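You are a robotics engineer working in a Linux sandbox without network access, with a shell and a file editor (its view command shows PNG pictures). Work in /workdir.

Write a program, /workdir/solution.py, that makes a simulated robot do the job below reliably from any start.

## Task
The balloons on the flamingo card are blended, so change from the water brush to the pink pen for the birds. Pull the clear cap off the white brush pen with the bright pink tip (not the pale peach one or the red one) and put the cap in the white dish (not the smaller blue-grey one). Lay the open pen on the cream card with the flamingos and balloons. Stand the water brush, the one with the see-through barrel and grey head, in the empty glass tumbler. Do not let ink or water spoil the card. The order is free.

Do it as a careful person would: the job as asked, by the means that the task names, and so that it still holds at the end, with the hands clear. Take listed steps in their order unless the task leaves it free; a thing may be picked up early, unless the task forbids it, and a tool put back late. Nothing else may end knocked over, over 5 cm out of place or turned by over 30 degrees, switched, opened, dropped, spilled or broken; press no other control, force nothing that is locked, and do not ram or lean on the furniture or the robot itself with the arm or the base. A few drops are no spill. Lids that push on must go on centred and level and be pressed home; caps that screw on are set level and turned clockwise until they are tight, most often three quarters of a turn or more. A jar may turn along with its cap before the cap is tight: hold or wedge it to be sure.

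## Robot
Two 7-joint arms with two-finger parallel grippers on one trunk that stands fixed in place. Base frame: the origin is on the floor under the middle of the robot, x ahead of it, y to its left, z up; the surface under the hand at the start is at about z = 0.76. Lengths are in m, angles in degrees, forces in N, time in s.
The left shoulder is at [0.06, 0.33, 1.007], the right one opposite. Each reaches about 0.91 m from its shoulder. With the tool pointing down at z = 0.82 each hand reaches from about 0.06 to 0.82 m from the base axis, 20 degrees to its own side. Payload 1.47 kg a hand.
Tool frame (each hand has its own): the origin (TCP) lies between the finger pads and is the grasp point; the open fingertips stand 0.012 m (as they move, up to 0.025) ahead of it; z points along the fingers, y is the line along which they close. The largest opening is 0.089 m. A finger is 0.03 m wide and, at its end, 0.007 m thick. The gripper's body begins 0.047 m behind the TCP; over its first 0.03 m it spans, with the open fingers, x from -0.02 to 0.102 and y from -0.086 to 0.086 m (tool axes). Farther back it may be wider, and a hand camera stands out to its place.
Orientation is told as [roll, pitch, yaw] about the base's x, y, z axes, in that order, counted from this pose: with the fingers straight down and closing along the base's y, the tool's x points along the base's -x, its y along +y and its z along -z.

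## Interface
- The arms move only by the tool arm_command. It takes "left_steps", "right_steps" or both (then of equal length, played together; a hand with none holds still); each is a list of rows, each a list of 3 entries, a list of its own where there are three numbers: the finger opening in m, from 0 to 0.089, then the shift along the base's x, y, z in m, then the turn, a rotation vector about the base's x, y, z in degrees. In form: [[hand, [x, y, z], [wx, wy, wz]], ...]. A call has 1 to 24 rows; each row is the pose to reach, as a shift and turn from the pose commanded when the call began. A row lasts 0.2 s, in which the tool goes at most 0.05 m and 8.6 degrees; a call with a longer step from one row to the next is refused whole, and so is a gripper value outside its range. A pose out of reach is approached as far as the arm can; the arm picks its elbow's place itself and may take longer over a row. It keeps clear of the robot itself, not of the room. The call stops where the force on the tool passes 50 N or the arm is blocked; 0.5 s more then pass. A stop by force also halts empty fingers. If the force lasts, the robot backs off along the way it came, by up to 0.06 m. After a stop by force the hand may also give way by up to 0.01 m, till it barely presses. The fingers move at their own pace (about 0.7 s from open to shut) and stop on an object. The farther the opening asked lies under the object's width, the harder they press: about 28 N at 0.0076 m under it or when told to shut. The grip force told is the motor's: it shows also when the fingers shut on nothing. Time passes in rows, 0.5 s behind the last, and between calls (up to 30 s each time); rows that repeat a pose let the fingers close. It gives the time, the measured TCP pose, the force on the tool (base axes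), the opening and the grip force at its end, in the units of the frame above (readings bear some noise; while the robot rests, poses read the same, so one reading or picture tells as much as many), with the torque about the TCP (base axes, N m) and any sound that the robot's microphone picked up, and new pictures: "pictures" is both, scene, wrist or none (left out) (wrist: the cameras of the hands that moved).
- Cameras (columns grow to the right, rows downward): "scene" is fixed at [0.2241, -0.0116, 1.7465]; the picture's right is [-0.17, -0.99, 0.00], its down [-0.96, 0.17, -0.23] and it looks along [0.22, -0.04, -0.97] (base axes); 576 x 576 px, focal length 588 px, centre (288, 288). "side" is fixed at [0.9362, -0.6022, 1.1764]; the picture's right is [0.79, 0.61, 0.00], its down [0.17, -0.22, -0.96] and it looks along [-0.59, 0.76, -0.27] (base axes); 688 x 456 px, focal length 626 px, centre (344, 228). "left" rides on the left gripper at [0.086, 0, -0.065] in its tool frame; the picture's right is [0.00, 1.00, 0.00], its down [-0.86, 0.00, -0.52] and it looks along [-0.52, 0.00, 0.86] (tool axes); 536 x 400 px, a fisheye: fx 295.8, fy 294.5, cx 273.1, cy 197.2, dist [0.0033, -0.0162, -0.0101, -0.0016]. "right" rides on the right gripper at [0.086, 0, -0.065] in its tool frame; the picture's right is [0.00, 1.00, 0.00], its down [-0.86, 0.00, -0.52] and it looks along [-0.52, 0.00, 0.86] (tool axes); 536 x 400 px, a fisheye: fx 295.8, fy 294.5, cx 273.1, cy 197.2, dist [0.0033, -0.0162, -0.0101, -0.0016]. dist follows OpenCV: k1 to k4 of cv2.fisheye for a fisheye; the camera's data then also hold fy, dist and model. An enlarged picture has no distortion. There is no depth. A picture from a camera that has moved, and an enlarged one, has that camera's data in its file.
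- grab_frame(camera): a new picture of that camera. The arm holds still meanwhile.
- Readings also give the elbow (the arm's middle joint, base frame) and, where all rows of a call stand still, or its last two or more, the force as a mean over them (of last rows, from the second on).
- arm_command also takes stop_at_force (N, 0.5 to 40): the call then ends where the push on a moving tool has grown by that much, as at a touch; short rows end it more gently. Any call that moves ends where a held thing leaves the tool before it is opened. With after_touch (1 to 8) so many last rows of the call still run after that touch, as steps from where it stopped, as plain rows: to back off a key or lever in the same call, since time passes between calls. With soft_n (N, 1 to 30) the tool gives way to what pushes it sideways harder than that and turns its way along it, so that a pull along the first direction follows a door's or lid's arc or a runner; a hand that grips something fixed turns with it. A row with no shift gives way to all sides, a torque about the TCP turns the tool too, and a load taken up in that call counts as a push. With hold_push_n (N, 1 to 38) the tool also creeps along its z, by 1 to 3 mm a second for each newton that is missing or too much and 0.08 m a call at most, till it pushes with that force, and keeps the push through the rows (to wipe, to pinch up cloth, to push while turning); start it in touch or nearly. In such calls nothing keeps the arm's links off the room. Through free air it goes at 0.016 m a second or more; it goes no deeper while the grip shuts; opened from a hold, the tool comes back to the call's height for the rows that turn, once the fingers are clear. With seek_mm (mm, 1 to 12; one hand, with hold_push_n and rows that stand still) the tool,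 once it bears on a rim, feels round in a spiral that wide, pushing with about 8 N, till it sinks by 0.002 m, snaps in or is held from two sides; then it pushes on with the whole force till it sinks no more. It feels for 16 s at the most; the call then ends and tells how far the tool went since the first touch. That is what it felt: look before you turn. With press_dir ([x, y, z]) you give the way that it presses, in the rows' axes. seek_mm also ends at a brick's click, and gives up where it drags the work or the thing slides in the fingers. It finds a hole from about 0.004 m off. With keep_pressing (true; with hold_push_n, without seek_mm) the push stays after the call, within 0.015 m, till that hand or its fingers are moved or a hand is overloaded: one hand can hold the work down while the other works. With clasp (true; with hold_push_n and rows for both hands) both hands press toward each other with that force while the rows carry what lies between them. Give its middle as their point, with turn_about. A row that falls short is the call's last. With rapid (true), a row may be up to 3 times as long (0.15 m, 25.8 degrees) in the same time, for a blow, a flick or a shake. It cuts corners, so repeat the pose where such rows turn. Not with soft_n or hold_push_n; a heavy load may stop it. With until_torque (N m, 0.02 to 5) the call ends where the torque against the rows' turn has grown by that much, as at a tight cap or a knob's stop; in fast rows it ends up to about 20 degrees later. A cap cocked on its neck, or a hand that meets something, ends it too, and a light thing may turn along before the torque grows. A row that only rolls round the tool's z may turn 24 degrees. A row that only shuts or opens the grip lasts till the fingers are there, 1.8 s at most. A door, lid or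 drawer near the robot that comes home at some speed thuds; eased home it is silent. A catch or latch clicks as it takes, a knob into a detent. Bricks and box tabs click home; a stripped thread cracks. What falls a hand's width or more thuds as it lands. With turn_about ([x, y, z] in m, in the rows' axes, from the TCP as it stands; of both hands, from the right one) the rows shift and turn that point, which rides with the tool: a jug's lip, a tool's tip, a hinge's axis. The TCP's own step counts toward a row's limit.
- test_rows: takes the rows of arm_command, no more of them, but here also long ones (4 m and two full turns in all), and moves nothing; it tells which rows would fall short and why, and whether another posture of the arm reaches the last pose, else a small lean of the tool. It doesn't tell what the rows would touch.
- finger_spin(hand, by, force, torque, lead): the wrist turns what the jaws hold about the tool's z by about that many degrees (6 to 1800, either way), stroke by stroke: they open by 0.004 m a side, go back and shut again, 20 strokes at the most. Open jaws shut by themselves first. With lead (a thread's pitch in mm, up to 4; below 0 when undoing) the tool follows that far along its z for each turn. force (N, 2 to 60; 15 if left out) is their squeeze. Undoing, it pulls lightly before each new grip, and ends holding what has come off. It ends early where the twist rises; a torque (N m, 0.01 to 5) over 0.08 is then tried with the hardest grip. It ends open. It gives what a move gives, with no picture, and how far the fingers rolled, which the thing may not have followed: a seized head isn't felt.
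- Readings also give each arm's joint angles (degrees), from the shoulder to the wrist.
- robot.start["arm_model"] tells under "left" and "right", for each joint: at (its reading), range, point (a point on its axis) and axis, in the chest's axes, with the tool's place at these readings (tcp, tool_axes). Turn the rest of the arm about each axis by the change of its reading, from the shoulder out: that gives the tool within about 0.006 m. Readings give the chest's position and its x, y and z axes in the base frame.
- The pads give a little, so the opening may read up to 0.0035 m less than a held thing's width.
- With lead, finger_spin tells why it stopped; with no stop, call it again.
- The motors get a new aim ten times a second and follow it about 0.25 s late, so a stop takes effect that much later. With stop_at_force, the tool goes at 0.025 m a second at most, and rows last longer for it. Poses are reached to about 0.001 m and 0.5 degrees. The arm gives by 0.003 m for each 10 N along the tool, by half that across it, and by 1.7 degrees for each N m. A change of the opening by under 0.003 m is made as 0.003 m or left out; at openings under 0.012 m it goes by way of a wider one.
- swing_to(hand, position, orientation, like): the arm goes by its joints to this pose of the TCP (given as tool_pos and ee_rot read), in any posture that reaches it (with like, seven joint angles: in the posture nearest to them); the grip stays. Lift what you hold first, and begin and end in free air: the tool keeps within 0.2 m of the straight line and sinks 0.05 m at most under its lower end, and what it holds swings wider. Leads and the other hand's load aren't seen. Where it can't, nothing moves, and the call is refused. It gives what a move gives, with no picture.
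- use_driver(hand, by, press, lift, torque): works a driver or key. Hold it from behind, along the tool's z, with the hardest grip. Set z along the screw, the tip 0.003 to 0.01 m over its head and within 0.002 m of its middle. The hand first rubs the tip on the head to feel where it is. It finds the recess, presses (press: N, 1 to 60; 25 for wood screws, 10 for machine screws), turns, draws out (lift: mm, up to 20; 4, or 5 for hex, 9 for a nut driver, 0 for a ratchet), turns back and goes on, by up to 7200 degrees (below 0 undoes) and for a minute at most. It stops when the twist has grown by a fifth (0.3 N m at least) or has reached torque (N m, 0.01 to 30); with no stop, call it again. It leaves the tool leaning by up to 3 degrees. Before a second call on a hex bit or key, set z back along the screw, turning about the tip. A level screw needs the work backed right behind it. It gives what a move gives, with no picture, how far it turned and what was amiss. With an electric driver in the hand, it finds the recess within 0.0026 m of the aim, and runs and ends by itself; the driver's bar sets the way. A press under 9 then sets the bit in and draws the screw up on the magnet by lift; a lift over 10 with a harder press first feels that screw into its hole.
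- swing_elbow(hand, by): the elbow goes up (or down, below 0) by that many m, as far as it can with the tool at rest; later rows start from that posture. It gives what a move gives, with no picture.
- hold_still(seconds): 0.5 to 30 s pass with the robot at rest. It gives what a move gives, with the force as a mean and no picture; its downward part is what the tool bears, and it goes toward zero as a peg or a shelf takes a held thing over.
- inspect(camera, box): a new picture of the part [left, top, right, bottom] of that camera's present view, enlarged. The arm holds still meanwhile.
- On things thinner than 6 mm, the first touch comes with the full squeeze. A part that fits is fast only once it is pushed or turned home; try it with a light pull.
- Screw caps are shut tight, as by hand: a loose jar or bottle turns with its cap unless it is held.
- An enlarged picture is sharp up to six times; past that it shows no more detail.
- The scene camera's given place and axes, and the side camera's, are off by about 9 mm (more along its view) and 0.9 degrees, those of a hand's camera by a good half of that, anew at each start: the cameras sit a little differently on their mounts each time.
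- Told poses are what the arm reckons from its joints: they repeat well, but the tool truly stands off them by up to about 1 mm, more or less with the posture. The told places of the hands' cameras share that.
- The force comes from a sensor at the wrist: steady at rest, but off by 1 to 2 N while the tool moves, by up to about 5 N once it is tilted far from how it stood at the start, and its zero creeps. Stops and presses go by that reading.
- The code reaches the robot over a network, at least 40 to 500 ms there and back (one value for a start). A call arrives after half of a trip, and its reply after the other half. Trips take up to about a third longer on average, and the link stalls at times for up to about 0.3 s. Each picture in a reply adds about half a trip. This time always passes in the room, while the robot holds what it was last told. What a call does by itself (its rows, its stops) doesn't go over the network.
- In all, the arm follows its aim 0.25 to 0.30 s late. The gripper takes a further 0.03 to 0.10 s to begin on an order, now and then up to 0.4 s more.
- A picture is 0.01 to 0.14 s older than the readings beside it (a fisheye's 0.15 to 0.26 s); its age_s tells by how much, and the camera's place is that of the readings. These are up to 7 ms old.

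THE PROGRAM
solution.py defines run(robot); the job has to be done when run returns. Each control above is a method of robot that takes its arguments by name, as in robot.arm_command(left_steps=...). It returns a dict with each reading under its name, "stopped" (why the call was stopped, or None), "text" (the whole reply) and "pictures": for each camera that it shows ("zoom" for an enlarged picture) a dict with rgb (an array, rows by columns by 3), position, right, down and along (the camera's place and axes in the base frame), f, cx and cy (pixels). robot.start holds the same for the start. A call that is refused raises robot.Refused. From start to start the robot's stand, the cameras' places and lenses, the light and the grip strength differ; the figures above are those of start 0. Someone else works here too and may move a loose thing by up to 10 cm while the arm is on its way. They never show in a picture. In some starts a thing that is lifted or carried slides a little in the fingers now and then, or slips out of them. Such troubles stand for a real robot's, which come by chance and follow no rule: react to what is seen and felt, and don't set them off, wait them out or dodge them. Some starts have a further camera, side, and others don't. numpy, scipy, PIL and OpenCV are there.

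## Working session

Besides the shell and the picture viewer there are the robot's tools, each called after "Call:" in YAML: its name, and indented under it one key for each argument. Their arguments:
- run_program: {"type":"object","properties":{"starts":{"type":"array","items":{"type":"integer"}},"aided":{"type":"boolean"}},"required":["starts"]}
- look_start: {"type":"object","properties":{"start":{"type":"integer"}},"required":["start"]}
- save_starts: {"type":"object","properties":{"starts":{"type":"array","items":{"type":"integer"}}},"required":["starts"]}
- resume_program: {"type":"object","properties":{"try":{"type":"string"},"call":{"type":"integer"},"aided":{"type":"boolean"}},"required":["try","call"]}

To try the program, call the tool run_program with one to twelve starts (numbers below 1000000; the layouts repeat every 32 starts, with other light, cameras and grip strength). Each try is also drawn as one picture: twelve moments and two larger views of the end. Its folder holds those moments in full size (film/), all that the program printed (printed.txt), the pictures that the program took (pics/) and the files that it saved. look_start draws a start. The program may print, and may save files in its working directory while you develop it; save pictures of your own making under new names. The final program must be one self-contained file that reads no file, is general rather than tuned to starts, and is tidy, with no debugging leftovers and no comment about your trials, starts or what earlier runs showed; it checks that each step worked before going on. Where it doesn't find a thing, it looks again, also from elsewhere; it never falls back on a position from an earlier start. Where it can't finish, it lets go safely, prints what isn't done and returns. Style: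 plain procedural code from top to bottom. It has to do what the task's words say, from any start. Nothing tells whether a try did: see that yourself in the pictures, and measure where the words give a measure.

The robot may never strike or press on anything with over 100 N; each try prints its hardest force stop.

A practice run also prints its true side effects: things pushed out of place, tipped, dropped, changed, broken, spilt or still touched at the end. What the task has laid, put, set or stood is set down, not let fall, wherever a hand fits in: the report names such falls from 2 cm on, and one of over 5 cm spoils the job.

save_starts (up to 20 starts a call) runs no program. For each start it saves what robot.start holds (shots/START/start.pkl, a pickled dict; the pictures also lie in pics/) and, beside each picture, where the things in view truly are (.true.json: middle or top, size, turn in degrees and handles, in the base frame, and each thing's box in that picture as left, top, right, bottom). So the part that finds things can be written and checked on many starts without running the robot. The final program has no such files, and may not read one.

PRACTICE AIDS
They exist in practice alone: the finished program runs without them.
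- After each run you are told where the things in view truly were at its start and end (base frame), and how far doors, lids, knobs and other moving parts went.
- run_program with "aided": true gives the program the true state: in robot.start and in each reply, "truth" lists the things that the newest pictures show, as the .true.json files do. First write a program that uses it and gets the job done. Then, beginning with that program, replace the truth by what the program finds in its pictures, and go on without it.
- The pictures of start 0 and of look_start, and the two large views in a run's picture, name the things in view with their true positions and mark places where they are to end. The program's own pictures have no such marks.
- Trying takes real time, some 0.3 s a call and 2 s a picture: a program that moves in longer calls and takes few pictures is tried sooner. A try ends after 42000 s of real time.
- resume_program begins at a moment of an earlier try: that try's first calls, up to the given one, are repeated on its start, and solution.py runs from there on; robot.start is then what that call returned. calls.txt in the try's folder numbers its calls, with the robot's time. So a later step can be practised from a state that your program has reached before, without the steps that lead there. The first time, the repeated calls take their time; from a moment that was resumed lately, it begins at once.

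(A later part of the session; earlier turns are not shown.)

View /workdir/runs/033_start110/film.png

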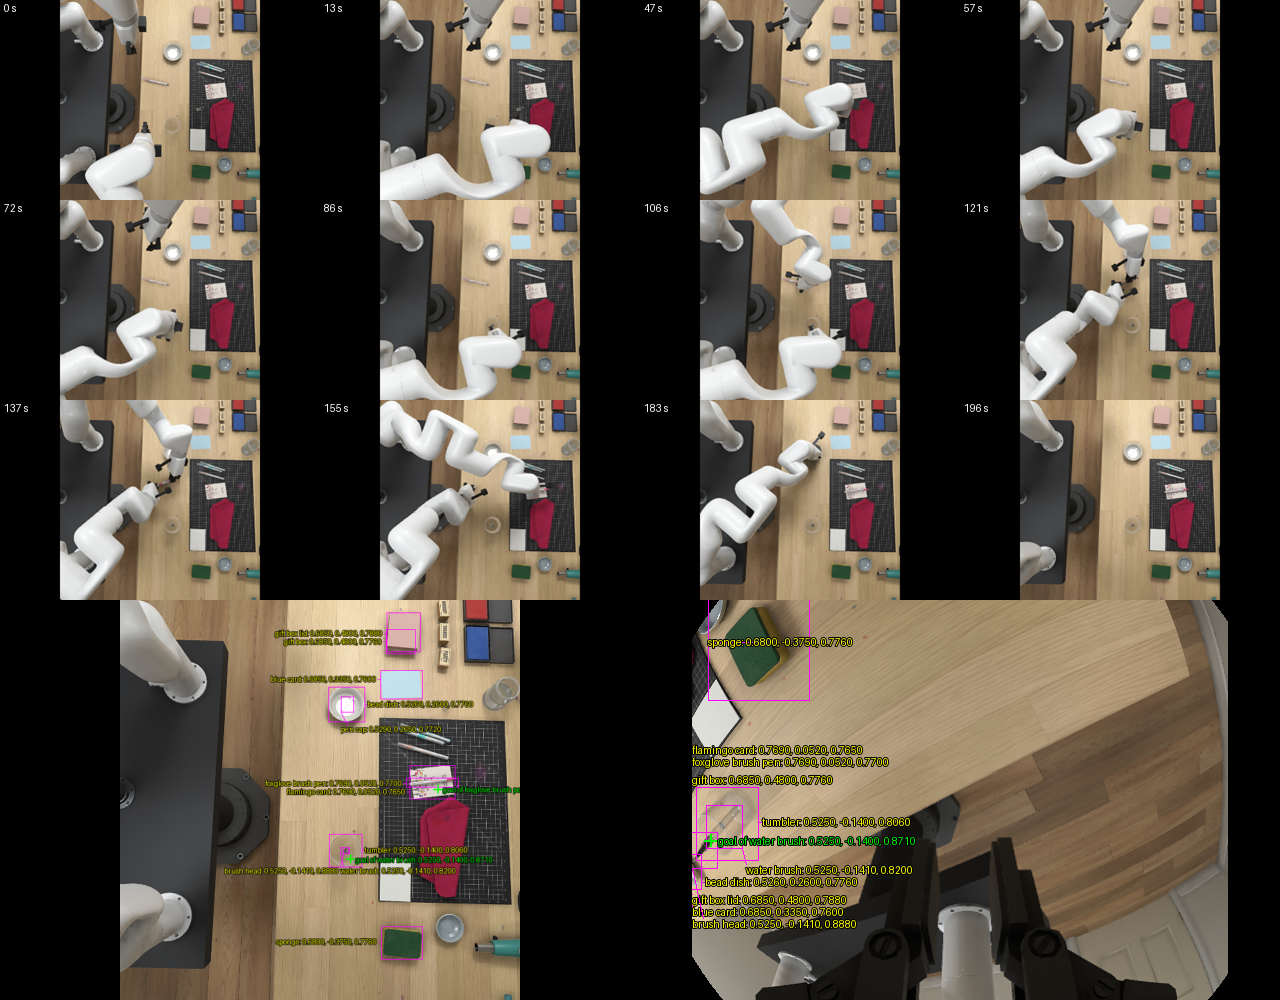

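Call:
run_program:
  starts: [112,113,114,115,116,117,118,119,120,121,122,123]

```text
start 112: the program ran to its end; ended at 169 s after 93 calls; force stops 0; side effects: none; picture: runs/034_start112/film.png
truly, at the start (base frame, m): foxglove brush pen middle [0.434, 0.044, 0.765], turned -90.0 degrees; flamingo card middle [0.769, 0.002, 0.765], its own corners [[0.707, 0.035, 0.765], [0.718, -0.047, 0.765], [0.83, -0.031, 0.765], [0.819, 0.05, 0.765]], 100% lying open; water brush middle [0.665, -0.105, 0.813], turned -90.0 degrees; tumbler middle [0.525, -0.19, 0.806], turned -90.0 degrees; pen cap middle [0.38, 0.055, 0.766], turned -90.0 degrees; bead dish middle [0.525, 0.21, 0.776], turned -90.0 degrees; brush head middle [0.665, -0.105, 0.881], turned -90.0 degrees
truly, at the end (base frame, m): foxglove brush pen middle [0.768, 0.005, 0.77], turned 100.0 degrees; flamingo card middle [0.769, 0.001, 0.765], its own corners [[0.707, 0.034, 0.765], [0.718, -0.047, 0.765], [0.83, -0.031, 0.765], [0.819, 0.05, 0.765]], 100% lying open; water brush middle [0.525, -0.189, 0.82], turned -90.0 degrees; tumbler middle [0.525, -0.19, 0.806], turned -90.0 degrees; gift box lid middle [0.685, 0.43, 0.788], turned -94.0 degrees; sponge middle [0.68, -0.425, 0.776]; gift box middle [0.685, 0.43, 0.776], turned -94.0 degrees; brush head middle [0.525, -0.189, 0.888], turned -90.0 degrees; measuring jug middle [0.82, 0.68, 0.832], turned 10.0 degrees; bead dish middle [0.525, 0.21, 0.776], turned -90.0 degrees

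start 113: the program ran to its end; ended at 346 s after 203 calls; force stops 0; side effects: none; picture: runs/034_start113/film.png
truly, at the start (base frame, m): foxglove brush pen middle [0.384, 0.044, 0.765], turned -90.0 degrees; flamingo card middle [0.719, 0.002, 0.765], its own corners [[0.657, 0.035, 0.765], [0.668, -0.047, 0.765], [0.78, -0.031, 0.765], [0.769, 0.05, 0.765]], 100% lying open; water brush middle [0.615, -0.105, 0.813], turned -90.0 degrees; tumbler middle [0.475, -0.19, 0.806], turned -90.0 degrees; brush head middle [0.615, -0.105, 0.881], turned -90.0 degrees; pen cap middle [0.33, 0.055, 0.766], turned -90.0 degrees; bead dish middle [0.475, 0.21, 0.776], turned -90.0 degrees; blank white card middle [0.617, -0.266, 0.765], its own corners [[0.575, -0.322, 0.765], [0.657, -0.323, 0.765], [0.659, -0.21, 0.765], [0.577, -0.209, 0.765]], 100% lying open
truly, at the end (base frame, m): foxglove brush pen middle [0.722, 0.003, 0.77], turned -160.0 degrees; flamingo card middle [0.719, 0.002, 0.765], its own corners [[0.657, 0.035, 0.765], [0.668, -0.047, 0.765], [0.781, -0.031, 0.765], [0.769, 0.05, 0.765]], 100% lying open; water brush middle [0.473, -0.19, 0.82], turned -89.0 degrees; tumbler middle [0.475, -0.19, 0.806], turned -90.0 degrees; gift box lid middle [0.635, 0.43, 0.788], turned -94.0 degrees; sponge middle [0.63, -0.425, 0.776]; gift box middle [0.635, 0.43, 0.776], turned -94.0 degrees; brush head middle [0.473, -0.19, 0.888], turned -89.0 degrees; measuring jug middle [0.77, 0.68, 0.832], turned 10.0 degrees; rubber stamp middle [0.755, 0.51, 0.772], turned -86.0 degrees; embossing folder middle [0.771, -0.7, 0.813], turned to -0.0 degrees (shut 0.0, open 104.0); rubber stamp middle [0.755, 0.435, 0.772], turned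 -91.0 degrees; press bed middle [0.775, -0.7, 0.807], slid to 0.0 (shut 0.0, open 0.235); blue card middle [0.635, 0.285, 0.76], its own corners [[0.576, 0.322, 0.76], [0.581, 0.24, 0.76], [0.694, 0.248, 0.76], [0.689, 0.33, 0.76]], 100% lying open; blank white card middle [0.617, -0.266, 0.765], its own corners [[0.575, -0.322, 0.765], [0.657, -0.323, 0.765], [0.659, -0.21, 0.765], [0.577, -0.209, 0.765]], 100% lying open; bead dish middle [0.476, 0.21, 0.776], turned -90.0 degrees
truly, parts that move: embossing folder turns from 0 (shut) to 104 (open) degrees: -0 at the start, -0 to -0 on the way, -0 at the end; press bed slides from 0 (shut) to 235 (open) mm: 0 at the start, 0 to 0 on the way, 0 at the end
Not done: put cap in dish (the left hand fell short of a pose).
['the cap is not seen in the dish', 'the left hand fell short of a pose', 'the left hand fell short of a pose', 'the left hand fell short of a pose']

start 114: the program ran to its end; ended at 168 s after 93 calls; force stops 0; side effects: none; picture: runs/034_start114/film.png
truly, at the start (base frame, m): foxglove brush pen middle [0.434, 0.144, 0.765], turned -90.0 degrees; flamingo card middle [0.769, 0.102, 0.765], its own corners [[0.707, 0.135, 0.765], [0.718, 0.053, 0.765], [0.83, 0.069, 0.765], [0.819, 0.15, 0.765]], 100% lying open; water brush middle [0.665, -0.005, 0.813], turned -90.0 degrees; tumbler middle [0.525, -0.09, 0.806], turned -90.0 degrees; pen cap middle [0.38, 0.155, 0.766], turned -90.0 degrees; brush head middle [0.665, -0.005, 0.881], turned -90.0 degrees; bead dish middle [0.525, 0.31, 0.776], turned -90.0 degrees; blank white card middle [0.667, -0.166, 0.765], its own corners [[0.625, -0.222, 0.765], [0.707, -0.223, 0.765], [0.709, -0.11, 0.765],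 [0.627, -0.109, 0.765]], 100% lying open
truly, at the end (base frame, m): foxglove brush pen middle [0.767, 0.102, 0.77], turned -169.0 degrees; flamingo card middle [0.769, 0.102, 0.765], its own corners [[0.708, 0.135, 0.765], [0.719, 0.054, 0.765], [0.831, 0.069, 0.765], [0.82, 0.15, 0.765]], 100% lying open; water brush middle [0.525, -0.091, 0.82], turned -90.0 degrees; tumbler middle [0.525, -0.09, 0.806], turned -90.0 degrees; gift box lid middle [0.685, 0.53, 0.788], turned -94.0 degrees; gift box middle [0.685, 0.53, 0.776], turned -94.0 degrees; bead dish middle [0.525, 0.31, 0.776], turned -90.0 degrees; pen cap middle [0.526, 0.307, 0.772], turned -49.0 degrees; blue card middle [0.685, 0.385, 0.76], its own corners [[0.626, 0.422, 0.76], [0.631, 0.34, 0.76], [0.744, 0.348, 0.76], [0.739, 0.43, 0.76]], 100% lying open; sponge middle [0.68, -0.325, 0.776]; embossing folder middle [0.821, -0.6, 0.813], turned to -0.0 degrees (shut 0.0, open 104.0); press bed middle [0.825, -0.6, 0.807], slid to 0.0 (shut 0.0, open 0.235)
truly, parts that move: embossing folder turns from 0 (shut) to 104 (open) degrees: -0 at the start, -0 to -0 on the way, -0 at the end; press bed slides from 0 (shut) to 235 (open) mm: 0 at the start, 0 to 0 on the way, 0 at the end

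start 115: the program ran to its end; ended at 167 s after 93 calls; force stops 0; side effects: none; picture: runs/034_start115/film.png
truly, at the start (base frame, m): foxglove brush pen middle [0.434, 0.094, 0.765], turned -90.0 degrees; flamingo card middle [0.769, 0.052, 0.765], its own corners [[0.707, 0.085, 0.765], [0.718, 0.003, 0.765], [0.83, 0.019, 0.765], [0.819, 0.1, 0.765]], 100% lying open; water brush middle [0.665, -0.055, 0.813], turned -90.0 degrees; tumbler middle [0.525, -0.14, 0.806], turned -90.0 degrees; brush head middle [0.665, -0.055, 0.881], turned -90.0 degrees; pen cap middle [0.38, 0.105, 0.766], turned -90.0 degrees; blank white card middle [0.667, -0.216, 0.765], its own corners [[0.625, -0.272, 0.765], [0.707, -0.273, 0.765], [0.709, -0.16, 0.765], [0.627, -0.159, 0.765]], 100% lying open; bead dish middle [0.525, 0.26, 0.776], turned -90.0 degrees; sponge middle [0.68, -0.375, 0.776]
truly, at the end (base frame, m): foxglove brush pen middle [0.767, 0.053, 0.77], turned 160.0 degrees; flamingo card middle [0.769, 0.052, 0.765], its own corners [[0.707, 0.085, 0.765], [0.718, 0.004, 0.765], [0.831, 0.019, 0.765], [0.819, 0.1, 0.765]], 100% lying open; water brush middle [0.524, -0.141, 0.82], turned -90.0 degrees; tumbler middle [0.525, -0.14, 0.806], turned -90.0 degrees; gift box lid middle [0.685, 0.48, 0.788], turned -94.0 degrees; gift box middle [0.685, 0.48, 0.776], turned -94.0 degrees; sponge middle [0.68, -0.375, 0.776]; bead dish middle [0.525, 0.26, 0.776], turned -90.0 degrees; pen cap middle [0.523, 0.257, 0.772], turned 143.0 degrees; blue card middle [0.685, 0.335, 0.76], its own corners [[0.626, 0.372, 0.76], [0.631, 0.29, 0.76], [0.744, 0.298, 0.76], [0.739, 0.38, 0.76]], 100% lying open; brush head middle [0.524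, -0.141, 0.888], turned -90.0 degrees

start 116: the program ran to its end; ended at 176 s after 93 calls; force stops 0; side effects: none; picture: runs/034_start116/film.png
truly, at the start (base frame, m): foxglove brush pen middle [0.434, 0.044, 0.765], turned -90.0 degrees; flamingo card middle [0.769, 0.002, 0.765], its own corners [[0.707, 0.035, 0.765], [0.718, -0.047, 0.765], [0.83, -0.031, 0.765], [0.819, 0.05, 0.765]], 100% lying open; water brush middle [0.665, -0.105, 0.813], turned -90.0 degrees; tumbler middle [0.525, -0.19, 0.806], turned -90.0 degrees; pen cap middle [0.38, 0.055, 0.766], turned -90.0 degrees; bead dish middle [0.525, 0.21, 0.776], turned -90.0 degrees; brush head middle [0.665, -0.105, 0.881], turned -90.0 degrees; pen cap middle [0.686, 0.146, 0.771], turned -105.0 degrees; pen cap middle [0.696, 0.1, 0.771], turned -103.0 degrees; pen cap middle [0.703, 0.154, 0.771], turned 72.0 degrees
truly, at the end (base frame, m): foxglove brush pen middle [0.767, 0.002, 0.77], turned 176.0 degrees; flamingo card middle [0.769, 0.002, 0.765], its own corners [[0.707, 0.035, 0.765], [0.718, -0.047, 0.765], [0.831, -0.031, 0.765], [0.819, 0.05, 0.765]], 100% lying open; water brush middle [0.525, -0.191, 0.82], turned -89.0 degrees; tumbler middle [0.525, -0.19, 0.806], turned -90.0 degrees; gift box lid middle [0.685, 0.43, 0.788], turned -94.0 degrees; sponge middle [0.68, -0.425, 0.776]; gift box middle [0.685, 0.43, 0.776], turned -94.0 degrees; brush head middle [0.525, -0.191, 0.888], turned -89.0 degrees; measuring jug middle [0.82, 0.68, 0.832], turned 10.0 degrees; pen cap middle [0.523, 0.211, 0.772], turned 140.0 degrees; bead dish middle [0.525, 0.21, 0.776], turned -90.0 degrees

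start 117: the program ran to its end; ended at 177 s after 93 calls; force stops 0; side effects: none; picture: runs/034_start117/film.png
truly, at the start (base frame, m): foxglove brush pen middle [0.384, 0.044, 0.765], turned -90.0 degrees; flamingo card middle [0.719, 0.002, 0.765], its own corners [[0.657, 0.035, 0.765], [0.668, -0.047, 0.765], [0.78, -0.031, 0.765], [0.769, 0.05, 0.765]], 100% lying open; water brush middle [0.615, -0.105, 0.813], turned -90.0 degrees; tumbler middle [0.475, -0.19, 0.806], turned -90.0 degrees; brush head middle [0.615, -0.105, 0.881], turned -90.0 degrees; pen cap middle [0.33, 0.055, 0.766], turned -90.0 degrees; blank white card middle [0.617, -0.266, 0.765], its own corners [[0.575, -0.322, 0.765], [0.657, -0.323, 0.765], [0.659, -0.21, 0.765], [0.577, -0.209, 0.765]], 100% lying open; bead dish middle [0.475, 0.21, 0.776], turned -90.0 degrees; sponge middle [0.63, -0.425, 0.776]; pen cap middle [0.636, 0.146, 0.771], turned -105.0 degrees; pen cap middle [0.646, 0.1, 0.771], turned -103.0 degrees; terry cloth middle [0.744, -0.168, 0.772], its own corners [[0.756, -0.073, 0.768], [0.729, -0.219, 0.768], [0.731, -0.302, 0.772], [0.704, -0.091, 0.781]], 52% lying open
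truly, at the end (base frame, m): foxglove brush pen middle [0.72, 0.003, 0.77], turned 155.0 degrees; flamingo card middle [0.719, 0.002, 0.765], its own corners [[0.657, 0.035, 0.765], [0.668, -0.047, 0.765], [0.78, -0.031, 0.765], [0.769, 0.05, 0.765]], 100% lying open; water brush middle [0.475, -0.191, 0.82], turned -90.0 degrees; tumbler middle [0.475, -0.19, 0.806], turned -90.0 degrees; gift box lid middle [0.635, 0.43, 0.788], turned -94.0 degrees; sponge middle [0.63, -0.425, 0.776]; gift box middle [0.635, 0.43, 0.776], turned -94.0 degrees; brush head middle [0.475, -0.191, 0.888], turned -90.0 degrees; embossing folder middle [0.771, -0.7, 0.813], turned to -0.0 degrees (shut 0.0, open 104.0); rubber stamp middle [0.755, 0.435, 0.772], turned -91.0 degrees; press bed middle [0.775, -0.7, 0.807], slid to 0.0 (shut 0.0, open 0.235); blue card middle [0.635, 0.285, 0.76], its own corners [[0.576, 0.322, 0.76], [0.581, 0.24, 0.76], [0.694, 0.248, 0.76], [0.689, 0.33, 0.76]], 100% lying open; blank white card middle [0.617, -0.266, 0.765], its own corners [[0.575, -0.322, 0.765], [0.657, -0.323, 0.765], [0.659, -0.21, 0.765], [0.577, -0.209, 0.765]], 100% lying open; bead dish middle [0.475, 0.21, 0.776], turned -90.0 degrees; pen cap middle [0.472, 0.208, 0.772], turned 144.0 degrees; ink mixing dish middle [0.755, -0.385, 0.773], turned -90.0 degrees
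truly, parts that move: embossing folder turns from 0 (shut) to 104 (open) degrees: -0 at the start, -0 to -0 on the way, -0 at the end; press bed slides from 0 (shut) to 235 (open) mm: 0 at the start, 0 to 0 on the way, 0 at the end

start 118: the program ran to its end; ended at 181 s after 93 calls; force stops 0; side effects: none; picture: runs/034_start118/film.png
truly, at the start (base frame, m): foxglove brush pen middle [0.434, 0.144, 0.765], turned -90.0 degrees; flamingo card middle [0.769, 0.102, 0.765], its own corners [[0.707, 0.135, 0.765], [0.718, 0.053, 0.765], [0.83, 0.069, 0.765], [0.819, 0.15, 0.765]], 100% lying open; water brush middle [0.665, -0.005, 0.813], turned -90.0 degrees; tumbler middle [0.525, -0.09, 0.806], turned -90.0 degrees; pen cap middle [0.38, 0.155, 0.766], turned -90.0 degrees; bead dish middle [0.525, 0.31, 0.776], turned -90.0 degrees; brush head middle [0.665, -0.005, 0.881], turned -90.0 degrees; pen cap middle [0.686, 0.246, 0.771], turned -105.0 degrees; pen cap middle [0.696, 0.2, 0.771], turned -103.0 degrees; blank white card middle [0.667, -0.166, 0.765], its own corners [[0.625, -0.222, 0.765], [0.707, -0.223, 0.765], [0.709, -0.11, 0.765], [0.627, -0.109, 0.765]], 100% lying open; pen cap middle [0.703, 0.254, 0.771], turned 72.0 degrees; sponge middle [0.68, -0.325, 0.776]; harbour brush pen middle [0.739, 0.23, 0.77], turned -105.0 degrees; blue card middle [0.685, 0.385, 0.76], its own corners [[0.626, 0.422, 0.76], [0.631, 0.34, 0.76], [0.744, 0.348, 0.76], [0.739, 0.43, 0.76]], 100% lying open
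truly, at the end (base frame, m): foxglove brush pen middle [0.769, 0.102, 0.77], turned 175.0 degrees; flamingo card middle [0.769, 0.102, 0.765], its own corners [[0.707, 0.135, 0.765], [0.719, 0.053, 0.765], [0.831, 0.069, 0.765], [0.819, 0.15, 0.765]], 100% lying open; water brush middle [0.522, -0.089, 0.82], turned -90.0 degrees; tumbler middle [0.525, -0.09, 0.806], turned -90.0 degrees; gift box lid middle [0.685, 0.53, 0.788], turned -94.0 degrees; gift box middle [0.685, 0.53, 0.776], turned -94.0 degrees; bead dish middle [0.526, 0.31, 0.776], turned -90.0 degrees; pen cap middle [0.523, 0.309, 0.772], turned 146.0 degrees; blue card middle [0.685, 0.385, 0.76], its own corners [[0.626, 0.422, 0.76], [0.631, 0.34, 0.76], [0.744, 0.348, 0.76], [0.739, 0.43, 0.76]], 100% lying open; sponge middle [0.68, -0.325, 0.776]; embossing folder middle [0.821, -0.6, 0.813], turned to -0.0 degrees (shut 0.0, open 104.0); press bed middle [0.825, -0.6, 0.807], slid to 0.0 (shut 0.0, open 0.235)
truly, parts that move: embossing folder turns from 0 (shut) to 104 (open) degrees: -0 at the start, -0 to -0 on the way, -0 at the end; press bed slides from 0 (shut) to 235 (open) mm: 0 at the start, 0 to 0 on the way, 0 at the end

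start 119: the program ran to its end; ended at 189 s after 93 calls; force stops 0; side effects: none; picture: runs/034_start119/film.png
truly, at the start (base frame, m): foxglove brush pen middle [0.434, 0.094, 0.765], turned -90.0 degrees; flamingo card middle [0.769, 0.052, 0.765], its own corners [[0.707, 0.085, 0.765], [0.718, 0.004, 0.765], [0.83, 0.019, 0.765], [0.819, 0.1, 0.765]], 100% lying open; water brush middle [0.665, -0.055, 0.813], turned -90.0 degrees; tumbler middle [0.525, -0.14, 0.806], turned -90.0 degrees; pen cap middle [0.38, 0.105, 0.766], turned -90.0 degrees; bead dish middle [0.525, 0.26, 0.776], turned -90.0 degrees; pen cap middle [0.686, 0.196, 0.771], turned -105.0 degrees; brush head middle [0.665, -0.055, 0.881], turned -90.0 degrees; pen cap middle [0.696, 0.15, 0.771], turned -103.0 degrees; pen cap middle [0.703, 0.204, 0.771], turned 72.0 degrees; blue card middle [0.685, 0.335, 0.76], its own corners [[0.626, 0.372, 0.76], [0.631, 0.29, 0.76], [0.744, 0.298, 0.76], [0.739, 0.38, 0.76]], 100% lying open; harbour brush pen middle [0.738, 0.18, 0.77], turned -105.0 degrees
truly, at the end (base frame, m): foxglove brush pen middle [0.77, 0.052, 0.77], turned -173.0 degrees; flamingo card middle [0.769, 0.052, 0.765], its own corners [[0.707, 0.085, 0.765], [0.718, 0.004, 0.765], [0.831, 0.019, 0.765], [0.819, 0.1, 0.765]], 100% lying open; water brush middle [0.521, -0.14, 0.82], turned -90.0 degrees; tumbler middle [0.525, -0.14, 0.806], turned -90.0 degrees; gift box lid middle [0.685, 0.48, 0.788], turned -94.0 degrees; gift box middle [0.685, 0.48, 0.776], turned -94.0 degrees; sponge middle [0.68, -0.375, 0.776]; bead dish middle [0.525, 0.261, 0.776], turned -90.0 degrees; pen cap middle [0.521, 0.259, 0.772], turned 143.0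 degrees; blue card middle [0.685, 0.335, 0.76], its own corners [[0.626, 0.372, 0.76], [0.631, 0.29, 0.76], [0.744, 0.298, 0.76], [0.739, 0.38, 0.76]], 100% lying open; brush head middle [0.521, -0.14, 0.888], turned -90.0 degrees

start 120: the program ran to its end; ended at 177 s after 93 calls; force stops 0; side effects: none; picture: runs/034_start120/film.png
truly, at the start (base frame, m): foxglove brush pen middle [0.384, 0.044, 0.765], turned -90.0 degrees; flamingo card middle [0.719, 0.002, 0.765], its own corners [[0.657, 0.035, 0.765], [0.668, -0.047, 0.765], [0.78, -0.031, 0.765], [0.769, 0.05, 0.765]], 100% lying open; water brush middle [0.615, -0.105, 0.813], turned -90.0 degrees; tumbler middle [0.475, -0.19, 0.806], turned -90.0 degrees; pen cap middle [0.33, 0.055, 0.766], turned -90.0 degrees; bead dish middle [0.475, 0.21, 0.776], turned -90.0 degrees; brush head middle [0.615, -0.105, 0.881], turned -90.0 degrees; blank white card middle [0.617, -0.266, 0.765], its own corners [[0.575, -0.322, 0.765], [0.657, -0.323, 0.765], [0.659, -0.21, 0.765], [0.577, -0.209, 0.765]], 100% lying open; pen cap middle [0.636, 0.146, 0.771], turned -105.0 degrees; pen cap middle [0.646, 0.1, 0.771], turned -103.0 degrees; pen cap middle [0.653, 0.154, 0.771], turned 72.0 degrees; sponge middle [0.63, -0.425, 0.776]
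truly, at the end (base frame, m): foxglove brush pen middle [0.721, 0.001, 0.77], turned -153.0 degrees; flamingo card middle [0.719, 0.002, 0.765], its own corners [[0.657, 0.035, 0.765], [0.668, -0.046, 0.765], [0.781, -0.031, 0.765], [0.769, 0.05, 0.765]], 100% lying open; water brush middle [0.473, -0.189, 0.82], turned -89.0 degrees; tumbler middle [0.475, -0.19, 0.806], turned -90.0 degrees; gift box lid middle [0.635, 0.43, 0.788], turned -94.0 degrees; sponge middle [0.63, -0.425, 0.776]; gift box middle [0.635, 0.43, 0.776], turned -94.0 degrees; brush head middle [0.473, -0.189, 0.888], turned -89.0 degrees; rubber stamp middle [0.755, 0.51, 0.772], turned -86.0 degrees; embossing folder middle [0.771, -0.7, 0.813], turned to -0.0 degrees (shut 0.0, open 104.0); rubber stamp middle [0.755, 0.435, 0.772], turned -91.0 degrees; press bed middle [0.775, -0.7, 0.807], slid to 0.0 (shut 0.0, open 0.235); blue card middle [0.635, 0.285, 0.76], its own corners [[0.576, 0.322, 0.76], [0.581, 0.24, 0.76], [0.694, 0.248, 0.76], [0.689, 0.33, 0.76]], 100% lying open; blank white card middle [0.617, -0.266, 0.765], its own corners [[0.575, -0.322, 0.765], [0.657, -0.323, 0.765], [0.659, -0.21, 0.765], [0.577, -0.209, 0.765]], 100% lying open; bead dish middle [0.475, 0.21, 0.776], turned -90.0 degrees; pen cap middle [0.478, 0.207, 0.772], turned -51.0 degrees
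truly, parts that move: embossing folder turns from 0 (shut) to 104 (open) degrees: -0 at the start, -0 to -0 on the way, -0 at the end; press bed slides from 0 (shut) to 235 (open) mm: 0 at the start, 0 to 0 on the way, 0 at the end

start 121: the program ran to its end; ended at 171 s after 93 calls; force stops 0; side effects: none; picture: runs/034_start121/film.png
truly, at the start (base frame, m): foxglove brush pen middle [0.434, 0.144, 0.765], turned -90.0 degrees; flamingo card middle [0.769, 0.102, 0.765], its own corners [[0.707, 0.135, 0.765], [0.718, 0.053, 0.765], [0.83, 0.069, 0.765], [0.819, 0.15, 0.765]], 100% lying open; water brush middle [0.665, -0.005, 0.813], turned -90.0 degrees; tumbler middle [0.525, -0.09, 0.806], turned -90.0 degrees; pen cap middle [0.38, 0.155, 0.766], turned -90.0 degrees; bead dish middle [0.525, 0.31, 0.776], turned -90.0 degrees; brush head middle [0.665, -0.005, 0.881], turned -90.0 degrees; pen cap middle [0.686, 0.246, 0.771], turned -105.0 degrees; pen cap middle [0.696, 0.2, 0.771], turned -103.0 degrees; pen cap middle [0.703, 0.254, 0.771], turned 72.0 degrees
truly, at the end (base frame, m): foxglove brush pen middle [0.768, 0.105, 0.77], turned 100.0 degrees; flamingo card middle [0.769, 0.101, 0.765], its own corners [[0.707, 0.134, 0.765], [0.718, 0.053, 0.765], [0.83, 0.068, 0.765], [0.819, 0.15, 0.765]], 100% lying open; water brush middle [0.525, -0.089, 0.82], turned -90.0 degrees; tumbler middle [0.525, -0.09, 0.806], turned -90.0 degrees; gift box lid middle [0.685, 0.53, 0.788], turned -94.0 degrees; gift box middle [0.685, 0.53, 0.776], turned -94.0 degrees; bead dish middle [0.525, 0.31, 0.776], turned -90.0 degrees; pen cap middle [0.523, 0.309, 0.772], turned 145.0 degrees; blue card middle [0.685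, 0.385, 0.76], its own corners [[0.626, 0.422, 0.76], [0.631, 0.34, 0.76], [0.744, 0.348, 0.76], [0.739, 0.43, 0.76]], 100% lying open; sponge middle [0.68, -0.325, 0.776]; embossing folder middle [0.821, -0.6, 0.813], turned to -0.0 degrees (shut 0.0, open 104.0)
truly, parts that move: embossing folder turns from 0 (shut) to 104 (open) degrees: -0 at the start, -0 to -0 on the way, -0 at the end

start 122: the program ran to its end; ended at 183 s after 93 calls; force stops 0; side effects: none; picture: runs/034_start122/film.png
truly, at the start (base frame, m): foxglove brush pen middle [0.434, 0.094, 0.765], turned -90.0 degrees; flamingo card middle [0.769, 0.052, 0.765], its own corners [[0.707, 0.085, 0.765], [0.718, 0.003, 0.765], [0.83, 0.019, 0.765], [0.819, 0.1, 0.765]], 100% lying open; water brush middle [0.665, -0.055, 0.813], turned -90.0 degrees; tumbler middle [0.525, -0.14, 0.806], turned -90.0 degrees; pen cap middle [0.38, 0.105, 0.766], turned -90.0 degrees; bead dish middle [0.525, 0.26, 0.776], turned -90.0 degrees; brush head middle [0.665, -0.055, 0.881], turned -90.0 degrees
truly, at the end (base frame, m): foxglove brush pen middle [0.769, 0.055, 0.77], turned 98.0 degrees; flamingo card middle [0.769, 0.052, 0.765], its own corners [[0.707, 0.085, 0.765], [0.718, 0.003, 0.765], [0.83, 0.019, 0.765], [0.819, 0.1, 0.765]], 100% lying open; water brush middle [0.523, -0.141, 0.82], turned -90.0 degrees; tumbler middle [0.525, -0.14, 0.806], turned -90.0 degrees; gift box lid middle [0.685, 0.48, 0.788], turned -94.0 degrees; gift box middle [0.685, 0.48, 0.776], turned -94.0 degrees; sponge middle [0.68, -0.375, 0.776]; bead dish middle [0.525, 0.26, 0.776], turned -90.0 degrees; pen cap middle [0.524, 0.257, 0.772], turned 144.0 degrees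; blue card middle [0.685, 0.335, 0.76], its own corners [[0.626, 0.372, 0.76], [0.631, 0.29, 0.76], [0.744, 0.298, 0.76], [0.739, 0.38, 0.76]], 100% lying open; brush head middle [0.523, -0.141, 0.888], turned -90.0 degrees

start 123: the program ran to its end; ended at 163 s after 93 calls; force stops 0; side effects: none; picture: runs/034_start123/film.png
truly, at the start (base frame, m): foxglove brush pen middle [0.434, 0.144, 0.765], turned -90.0 degrees; flamingo card middle [0.769, 0.102, 0.765], its own corners [[0.707, 0.135, 0.765], [0.718, 0.053, 0.765], [0.83, 0.069, 0.765], [0.819, 0.15, 0.765]], 100% lying open; water brush middle [0.665, -0.005, 0.813], turned -90.0 degrees; tumbler middle [0.525, -0.09, 0.806], turned -90.0 degrees; pen cap middle [0.38, 0.155, 0.766], turned -90.0 degrees; brush head middle [0.665, -0.005, 0.881], turned -90.0 degrees; blank white card middle [0.667, -0.166, 0.765], its own corners [[0.625, -0.222, 0.765], [0.707, -0.223, 0.765], [0.709, -0.11, 0.765], [0.627, -0.109, 0.765]], 100% lying open; bead dish middle [0.525, 0.31, 0.776], turned -90.0 degrees; sponge middle [0.68, -0.325, 0.776]
truly, at the end (base frame, m): foxglove brush pen middle [0.769, 0.101, 0.77], turned -179.0 degrees; flamingo card middle [0.769, 0.102, 0.765], its own corners [[0.707, 0.135, 0.765], [0.718, 0.053, 0.765], [0.831, 0.069, 0.765], [0.819, 0.15, 0.765]], 100% lying open; water brush middle [0.523, -0.09, 0.82], turned -90.0 degrees; tumbler middle [0.525, -0.09, 0.806], turned -90.0 degrees; gift box lid middle [0.685, 0.53, 0.788], turned -94.0 degrees; gift box middle [0.685, 0.53, 0.776], turned -94.0 degrees; bead dish middle [0.525, 0.31, 0.776], turned -90.0 degrees; pen cap middle [0.524, 0.309, 0.772], turned 145.0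 degrees; blue card middle [0.685, 0.385, 0.76], its own corners [[0.626, 0.422, 0.76], [0.631, 0.34, 0.76], [0.744, 0.348, 0.76], [0.739, 0.43, 0.76]], 100% lying open; sponge middle [0.68, -0.325, 0.776]; embossing folder middle [0.821, -0.6, 0.813], turned to -0.0 degrees (shut 0.0, open 104.0)
truly, parts that move: embossing folder turns from 0 (shut) to 104 (open) degrees: -0 at the start, -0 to -0 on the way, -0 at the end
```

```bash
cd /workdir; grep -h "cap_on_white" runs/034_*/log.txt; sed -n '/lay_pen_on_card/,$p' runs/034_start113/log.txt | cut -c1-170 | head -70; grep -E "pull|grasp" runs/034_start113/log.txt
```

```text
163.0 fit cap_on_white_shape 1 0.96 [0.537 0.214 0.772] 47.0
168.3 fit cap_on_white_shape 1 0.85 [0.472 0.208 0.772] 45.0
161.8 fit cap_on_white_shape 1 0.99 [0.531 0.311 0.772] 46.0
161.3 fit cap_on_white_shape 1 0.99 [0.523 0.256 0.772] 46.0
169.3 fit cap_on_white_shape 1 0.99 [0.525 0.213 0.772] 46.0
170.2 fit cap_on_white_shape 1 0.99 [0.473 0.21  0.772] 53.0
173.5 fit cap_on_white_shape 1 1.0 [0.523 0.306 0.772] 53.0
181.4 fit cap_on_white_shape 1 0.99 [0.524 0.264 0.772] 50.0
169.9 fit cap_on_white_shape 1 0.99 [0.482 0.215 0.772] 49.0
164.8 fit cap_on_white_shape 1 0.96 [0.523 0.309 0.772] 45.0
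176.0 fit cap_on_white_shape 1 0.99 [0.528 0.26  0.772] 53.0
157.2 fit cap_on_white_shape 1 0.97 [0.521 0.305 0.772] 48.0
142.7 == lay_pen_on_card None call 78
146.9   left [0.68  0.006 1.   ] [ 8. 20. -0.]  e 0.7 [ 52  38 -33  70   9  60  33] 0.0168 
149.6   left [0.45 0.55 1.05] [65. -0. -0.]  e 0.3 [-29  -6  -1 110   0  76  35] 0.0168 
149.6 == clear_hands None call 80
152.4   right [0.431 0.132 0.881] [53. 25. -0.]  e 1.2 [ 60  16  -8 122   8  17  -8] 0.0123 
154.3   right [0.472 0.213 0.879] [53. 25. -0.]  e 1.2 [60 31 -7 99  8 25 -5] 0.012 
155.5 fit dish_shape 1 0.56 [0.474 0.21  0.791] 0.0
157.1   right [0.474 0.21  0.88 ] [53. 25. -0.]  e 0.7 [59 31 -7 99  8 25 -5] 0.012 
162.4   right [0.474 0.21  0.796] [53. 25.  0.] T e 6.2 [ 57  40  -4 100   9  16  -7] 0.0117 
166.0   right [0.474 0.209 0.88 ] [53. 25. -0.]  e 0.8 [58 31 -6 99  7 25 -5] 0.0204 
167.1   right [0.474 0.21  0.88 ] [53. 25. -0.]  e 0.5 [58 31 -6 99  7 25 -4] 0.0204 
168.3 fit cap_on_white_shape 1 0.85 [0.472 0.208 0.772] 45.0
168.3 == put_cap_in_dish the cap is not seen in the dish call 91
171.7   right [0.473 0.21  0.999] [53. 25. -0.]  e 1.0 [58 23 -7 91  4 42 -2] 0.0204 
175.1   right [ 0.451 -0.55   1.05 ] [-29.  -0.   0.]  e 1.1 [-29  -6  -1 110   0  76   0] 0.0204 
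175.1 == clear_hands None call 93
181.4   left [0.62 0.27 1.04] [-156.   -0.   -0.]  e 0.4 [  -8   18   18   83   -6   80 -146] 0.0885 
184.3   left [0.5  0.13 1.02] [-170.    2.    0.]  e 0.5 [  14    2   10  105    1   74 -146] 0.0885 
187.9   left [0.42 0.26 1.04] [-157.   16.   -0.]  e 0.2 [  25  -11  -18  114    5   90 -149] 0.0885 
195.9   right [ 0.62 -0.27  1.04] [156.  -0.   0.]  e 0.2 [  -8   18   17   83   -5   80 -146] 0.0888 
198.7   right [ 0.5  -0.13  1.02] [170.   2.   0.]  e 0.6 [  16    2    9  106    1   74 -146] 0.0888 
201.5   right [ 0.42 -0.26  1.04] [157.  16.   0.]  e 0.4 [  26  -11  -18  114    5   90 -149] 0.0888 
202.7 fit cap_shape 6 0.65 [0.645 0.154 0.767] 133.0
207.2   left [0.581 0.171 1.081] [-166.   -0.    0.]  e 1.4 [   6   14   14   81   -3   85 -147] 0.0885 
210.8   left [0.46 0.19 1.08] [-164.    4.    0.]  e 0.4 [  28   -8   -9  106    1   85 -145] 0.0885 
213.5   left [0.4   0.211 1.06 ] [-162.   22.    0.]  e 0.7 [  38   -8  -24  109    9   97 -148] 0.0885 
217.3   right [ 0.58  -0.171  1.08 ] [166.   0.   0.]  e 1.0 [   6   14   14   81   -3   85 -147] 0.0888 
220.3   right [ 0.459 -0.191  1.08 ] [164.   4.   0.]  e 1.3 [  29   -8  -10  107    1   85 -145] 0.0888 
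223.7   right [ 0.401 -0.21   1.06 ] [162.  22.   0.]  e 0.7 [  39   -8  -25  108    8   98 -148] 0.0888 
224.9 fit cap_shape 6 0.8 [0.758 0.375 0.767] 87.0
232.8   right [ 0.45 -0.55  1.05] [111.   0.   0.]  e 0.5 [ -24   -6   -5  110    0   76 -140] 0.0888 
242.1 !! move the left hand fell short of a pose 
242.1 !! move the left hand fell short of a pose 
242.1 !! swing the left hand fell short of a pose 
242.1 == put_cap_in_dish the left hand fell short of a pose call 135
244.8   left [0.45 0.55 1.05] [101.   0.  -0.]  e 0.2 [-23  -6  -6 110  -1  76  72] 0.0885 
244.8 == clear_hands None call 136
249.9   left [0.62 0.27 1.04] [-156.    0.   -0.]  e 0.6 [  -8   18   18   83   -6   80 -146] 0.0885 
252.9   left [0.5  0.13 1.02] [-170.    2.    0.]  e 0.3 [  18    2    6  105    1   74 -146] 0.0885 
255.8   left [0.419 0.26  1.04 ] [-157.   16.   -0.]  e 0.5 [  26  -11  -18  114    5   90 -149] 0.0885 
258.8   right [ 0.621 -0.269  1.04 ] [156.   0.   0.]  e 1.6 [  -4   18   13   83   -4   80 -147] 0.0888 
261.8   right [ 0.5  -0.13  1.02] [170.   2.   0.]  e 0.4 [  17    2    8  105    1   74 -146] 0.0888 
264.8   right [ 0.42 -0.26  1.04] [157.  16.  -0.]  e 0.4 [  25  -11  -18  114    5   89 -149] 0.0888 
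265.9 fit cap_shape 6 0.8 [0.755 0.448 0.767] 85.0
269.9   right [ 0.45 -0.55  1.05] [110.  -0.   0.]  e 0.4 [ -22   -6   -7  110   -1   76 -139] 0.0888 
280.2 !! move the left hand fell short of a pose 
280.2 !! move the left hand fell short of a pose 
280.2 !! swing the left hand fell short of a pose 
280.2 == put_cap_in_dish the left hand fell short of a pose call 158
282.9   left [0.451 0.55  1.05 ] [90.  0. -0.]  e 0.8 [-23  -6  -6 110  -1  76  62] 0.0885 
282.9 == clear_hands None call 159
287.8   left [0.58  0.17  1.081] [-166.    0.   -0.]  e 0.6 [   3   14   17   81   -4   86 -146] 0.0885 
290.8   left [0.46  0.191 1.08 ] [-164.    4.    0.]  e 0.6 [  28   -8   -9  106    1   85 -145] 0.0885 
293.4   left [0.4  0.21 1.06] [-162.   22.   -0.]  e 0.4 [  39   -8  -25  109    8   97 -148] 0.0885 
297.2   right [ 0.581 -0.172  1.08 ] [166.   0.  -0.]  e 2.1 [   4   14   16   81   -4   85 -147] 0.0888 
300.8   right [ 0.461 -0.189  1.08 ] [164.   4.   0.]  e 1.3 [  27   -8   -8  106    1   85 -145] 0.0888 
303.5   right [ 0.4   -0.209  1.06 ] [162.  22.  -0.]  e 0.7 [  38   -8  -24  109    8   97 -148] 0.0888 
304.7 fit cap_shape 6 0.77 [0.759 0.453 0.767] 85.0
308.4   left [0.62 0.27 1.04] [-156.    0.    0.]  e 0.4 [  -6   18   15   83   -4   80 -147] 0.0885 
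311.2   left [0.5   0.13  1.021] [-170.    2.   -0.]  e 1.1 [  14    2   10  105    0   74 -146] 0.0885 
314.8   left [0.42 0.26 1.04] [-157.   16.    0.]  e 0.5 [  25  -11  -18  114    5   90 -149] 0.0885 
318.0   right [ 0.621 -0.269  1.04 ] [156.   0.   0.]  e 1.4 [  -6   18   15   83   -4   80 -147] 0.0888 
321.6   right [ 0.5  -0.13  1.02] [170.   2.   0.]  e 0.7 [  14    2   10  105    0   74 -146] 0.0888 
325.2   right [ 0.421 -0.259  1.04 ] [157.  16.  -0.]  e 1.4 [  25  -11  -17  114    5   89 -149] 0.0888 
326.4 fit cap_shape 6 0.8 [0.756 0.449 0.767] 85.0
333.4   right [ 0.45 -0.55  1.05] [110.   0.  -0.]  e 0.4 [ -23   -6   -6  110    0   76 -139] 0.0888 
343.1 !! move the left hand fell short of a pose 
343.1 !! move the left hand fell short of a pose 
343.1 !! swing the left hand fell short of a pose 
343.1 == put_cap_in_dish the left hand fell short of a pose call 199
44.9 grasp brush 0.0144 20.7 [0.1, 0.3, 0.2]
97.8 grasp pen 0.0099 21.4 [0.1, 0.0, 0.0]
113.6 grasp cap 0.0123 20.7 [0.0, -0.3, 0.3]
118.4 grasp pen 0.0099 21.5 [0.3, 0.6, 0.0]
120.7 pull 0.03 -0.3 pop None {'left': 'pen', 'right': 'cap'}
123.0 pull 0.04 0.2 None None {'left': 'pen', 'right': 'cap'}
123.0 == pull_cap_off None call 67
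```

```bash
cd /workdir; cat dev/vw.py; ls runs/034_start113 runs/034_start113/film
```

```text
# vw.py run_folder t0 t1 [scale] : montage of logged wrist views
import sys,pickle,cv2,numpy as np
ims=[]
a=sys.argv[1:]
scale=1.0
if a[0].startswith('s='): scale=float(a[0][2:]); a=a[1:]
while a:
    d,t0,t1=a[0],float(a[1]),float(a[2]); a=a[3:]
    for t,h,p,sh,op in pickle.load(open(f'/workdir/runs/{d}/views.pkl','rb')):
        if t0<=t<=t1:
            im=cv2.resize(p['rgb'][...,::-1].copy(),None,fx=scale,fy=scale,interpolation=cv2.INTER_AREA)
            cv2.putText(im,f'{d[4:]} {t} {h}',(5,15),0,0.5,(0,255,255),1); ims.append(im)
c=min(len(ims),max(1,int(1650/ims[0].shape[1])))
while len(ims)%c: ims.append(0*ims[0])
cv2.imwrite('/workdir/view/v.png',np.vstack([np.hstack(ims[i:i+c]) for i in range(0,len(ims),c)]))
runs/034_start113:
calls.txt
film
film.png
log.txt
pics
printed.txt
solution.py
states.pkl
views.pkl

runs/034_start113/film:
00_0s.png
01_17s.png
02_53s.png
03_72s.png
04_91s.png
05_117s.png
06_139s.png
07_175s.png
08_207s.png
09_250s.png
10_310s.png
11_346s.png
```

```bash
cd /workdir; python3 dev/vw.py 034_start113 155 169 034_start112 150 164 034_start121 164 166 034_start118 173 175
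```

```text
(no output)
```

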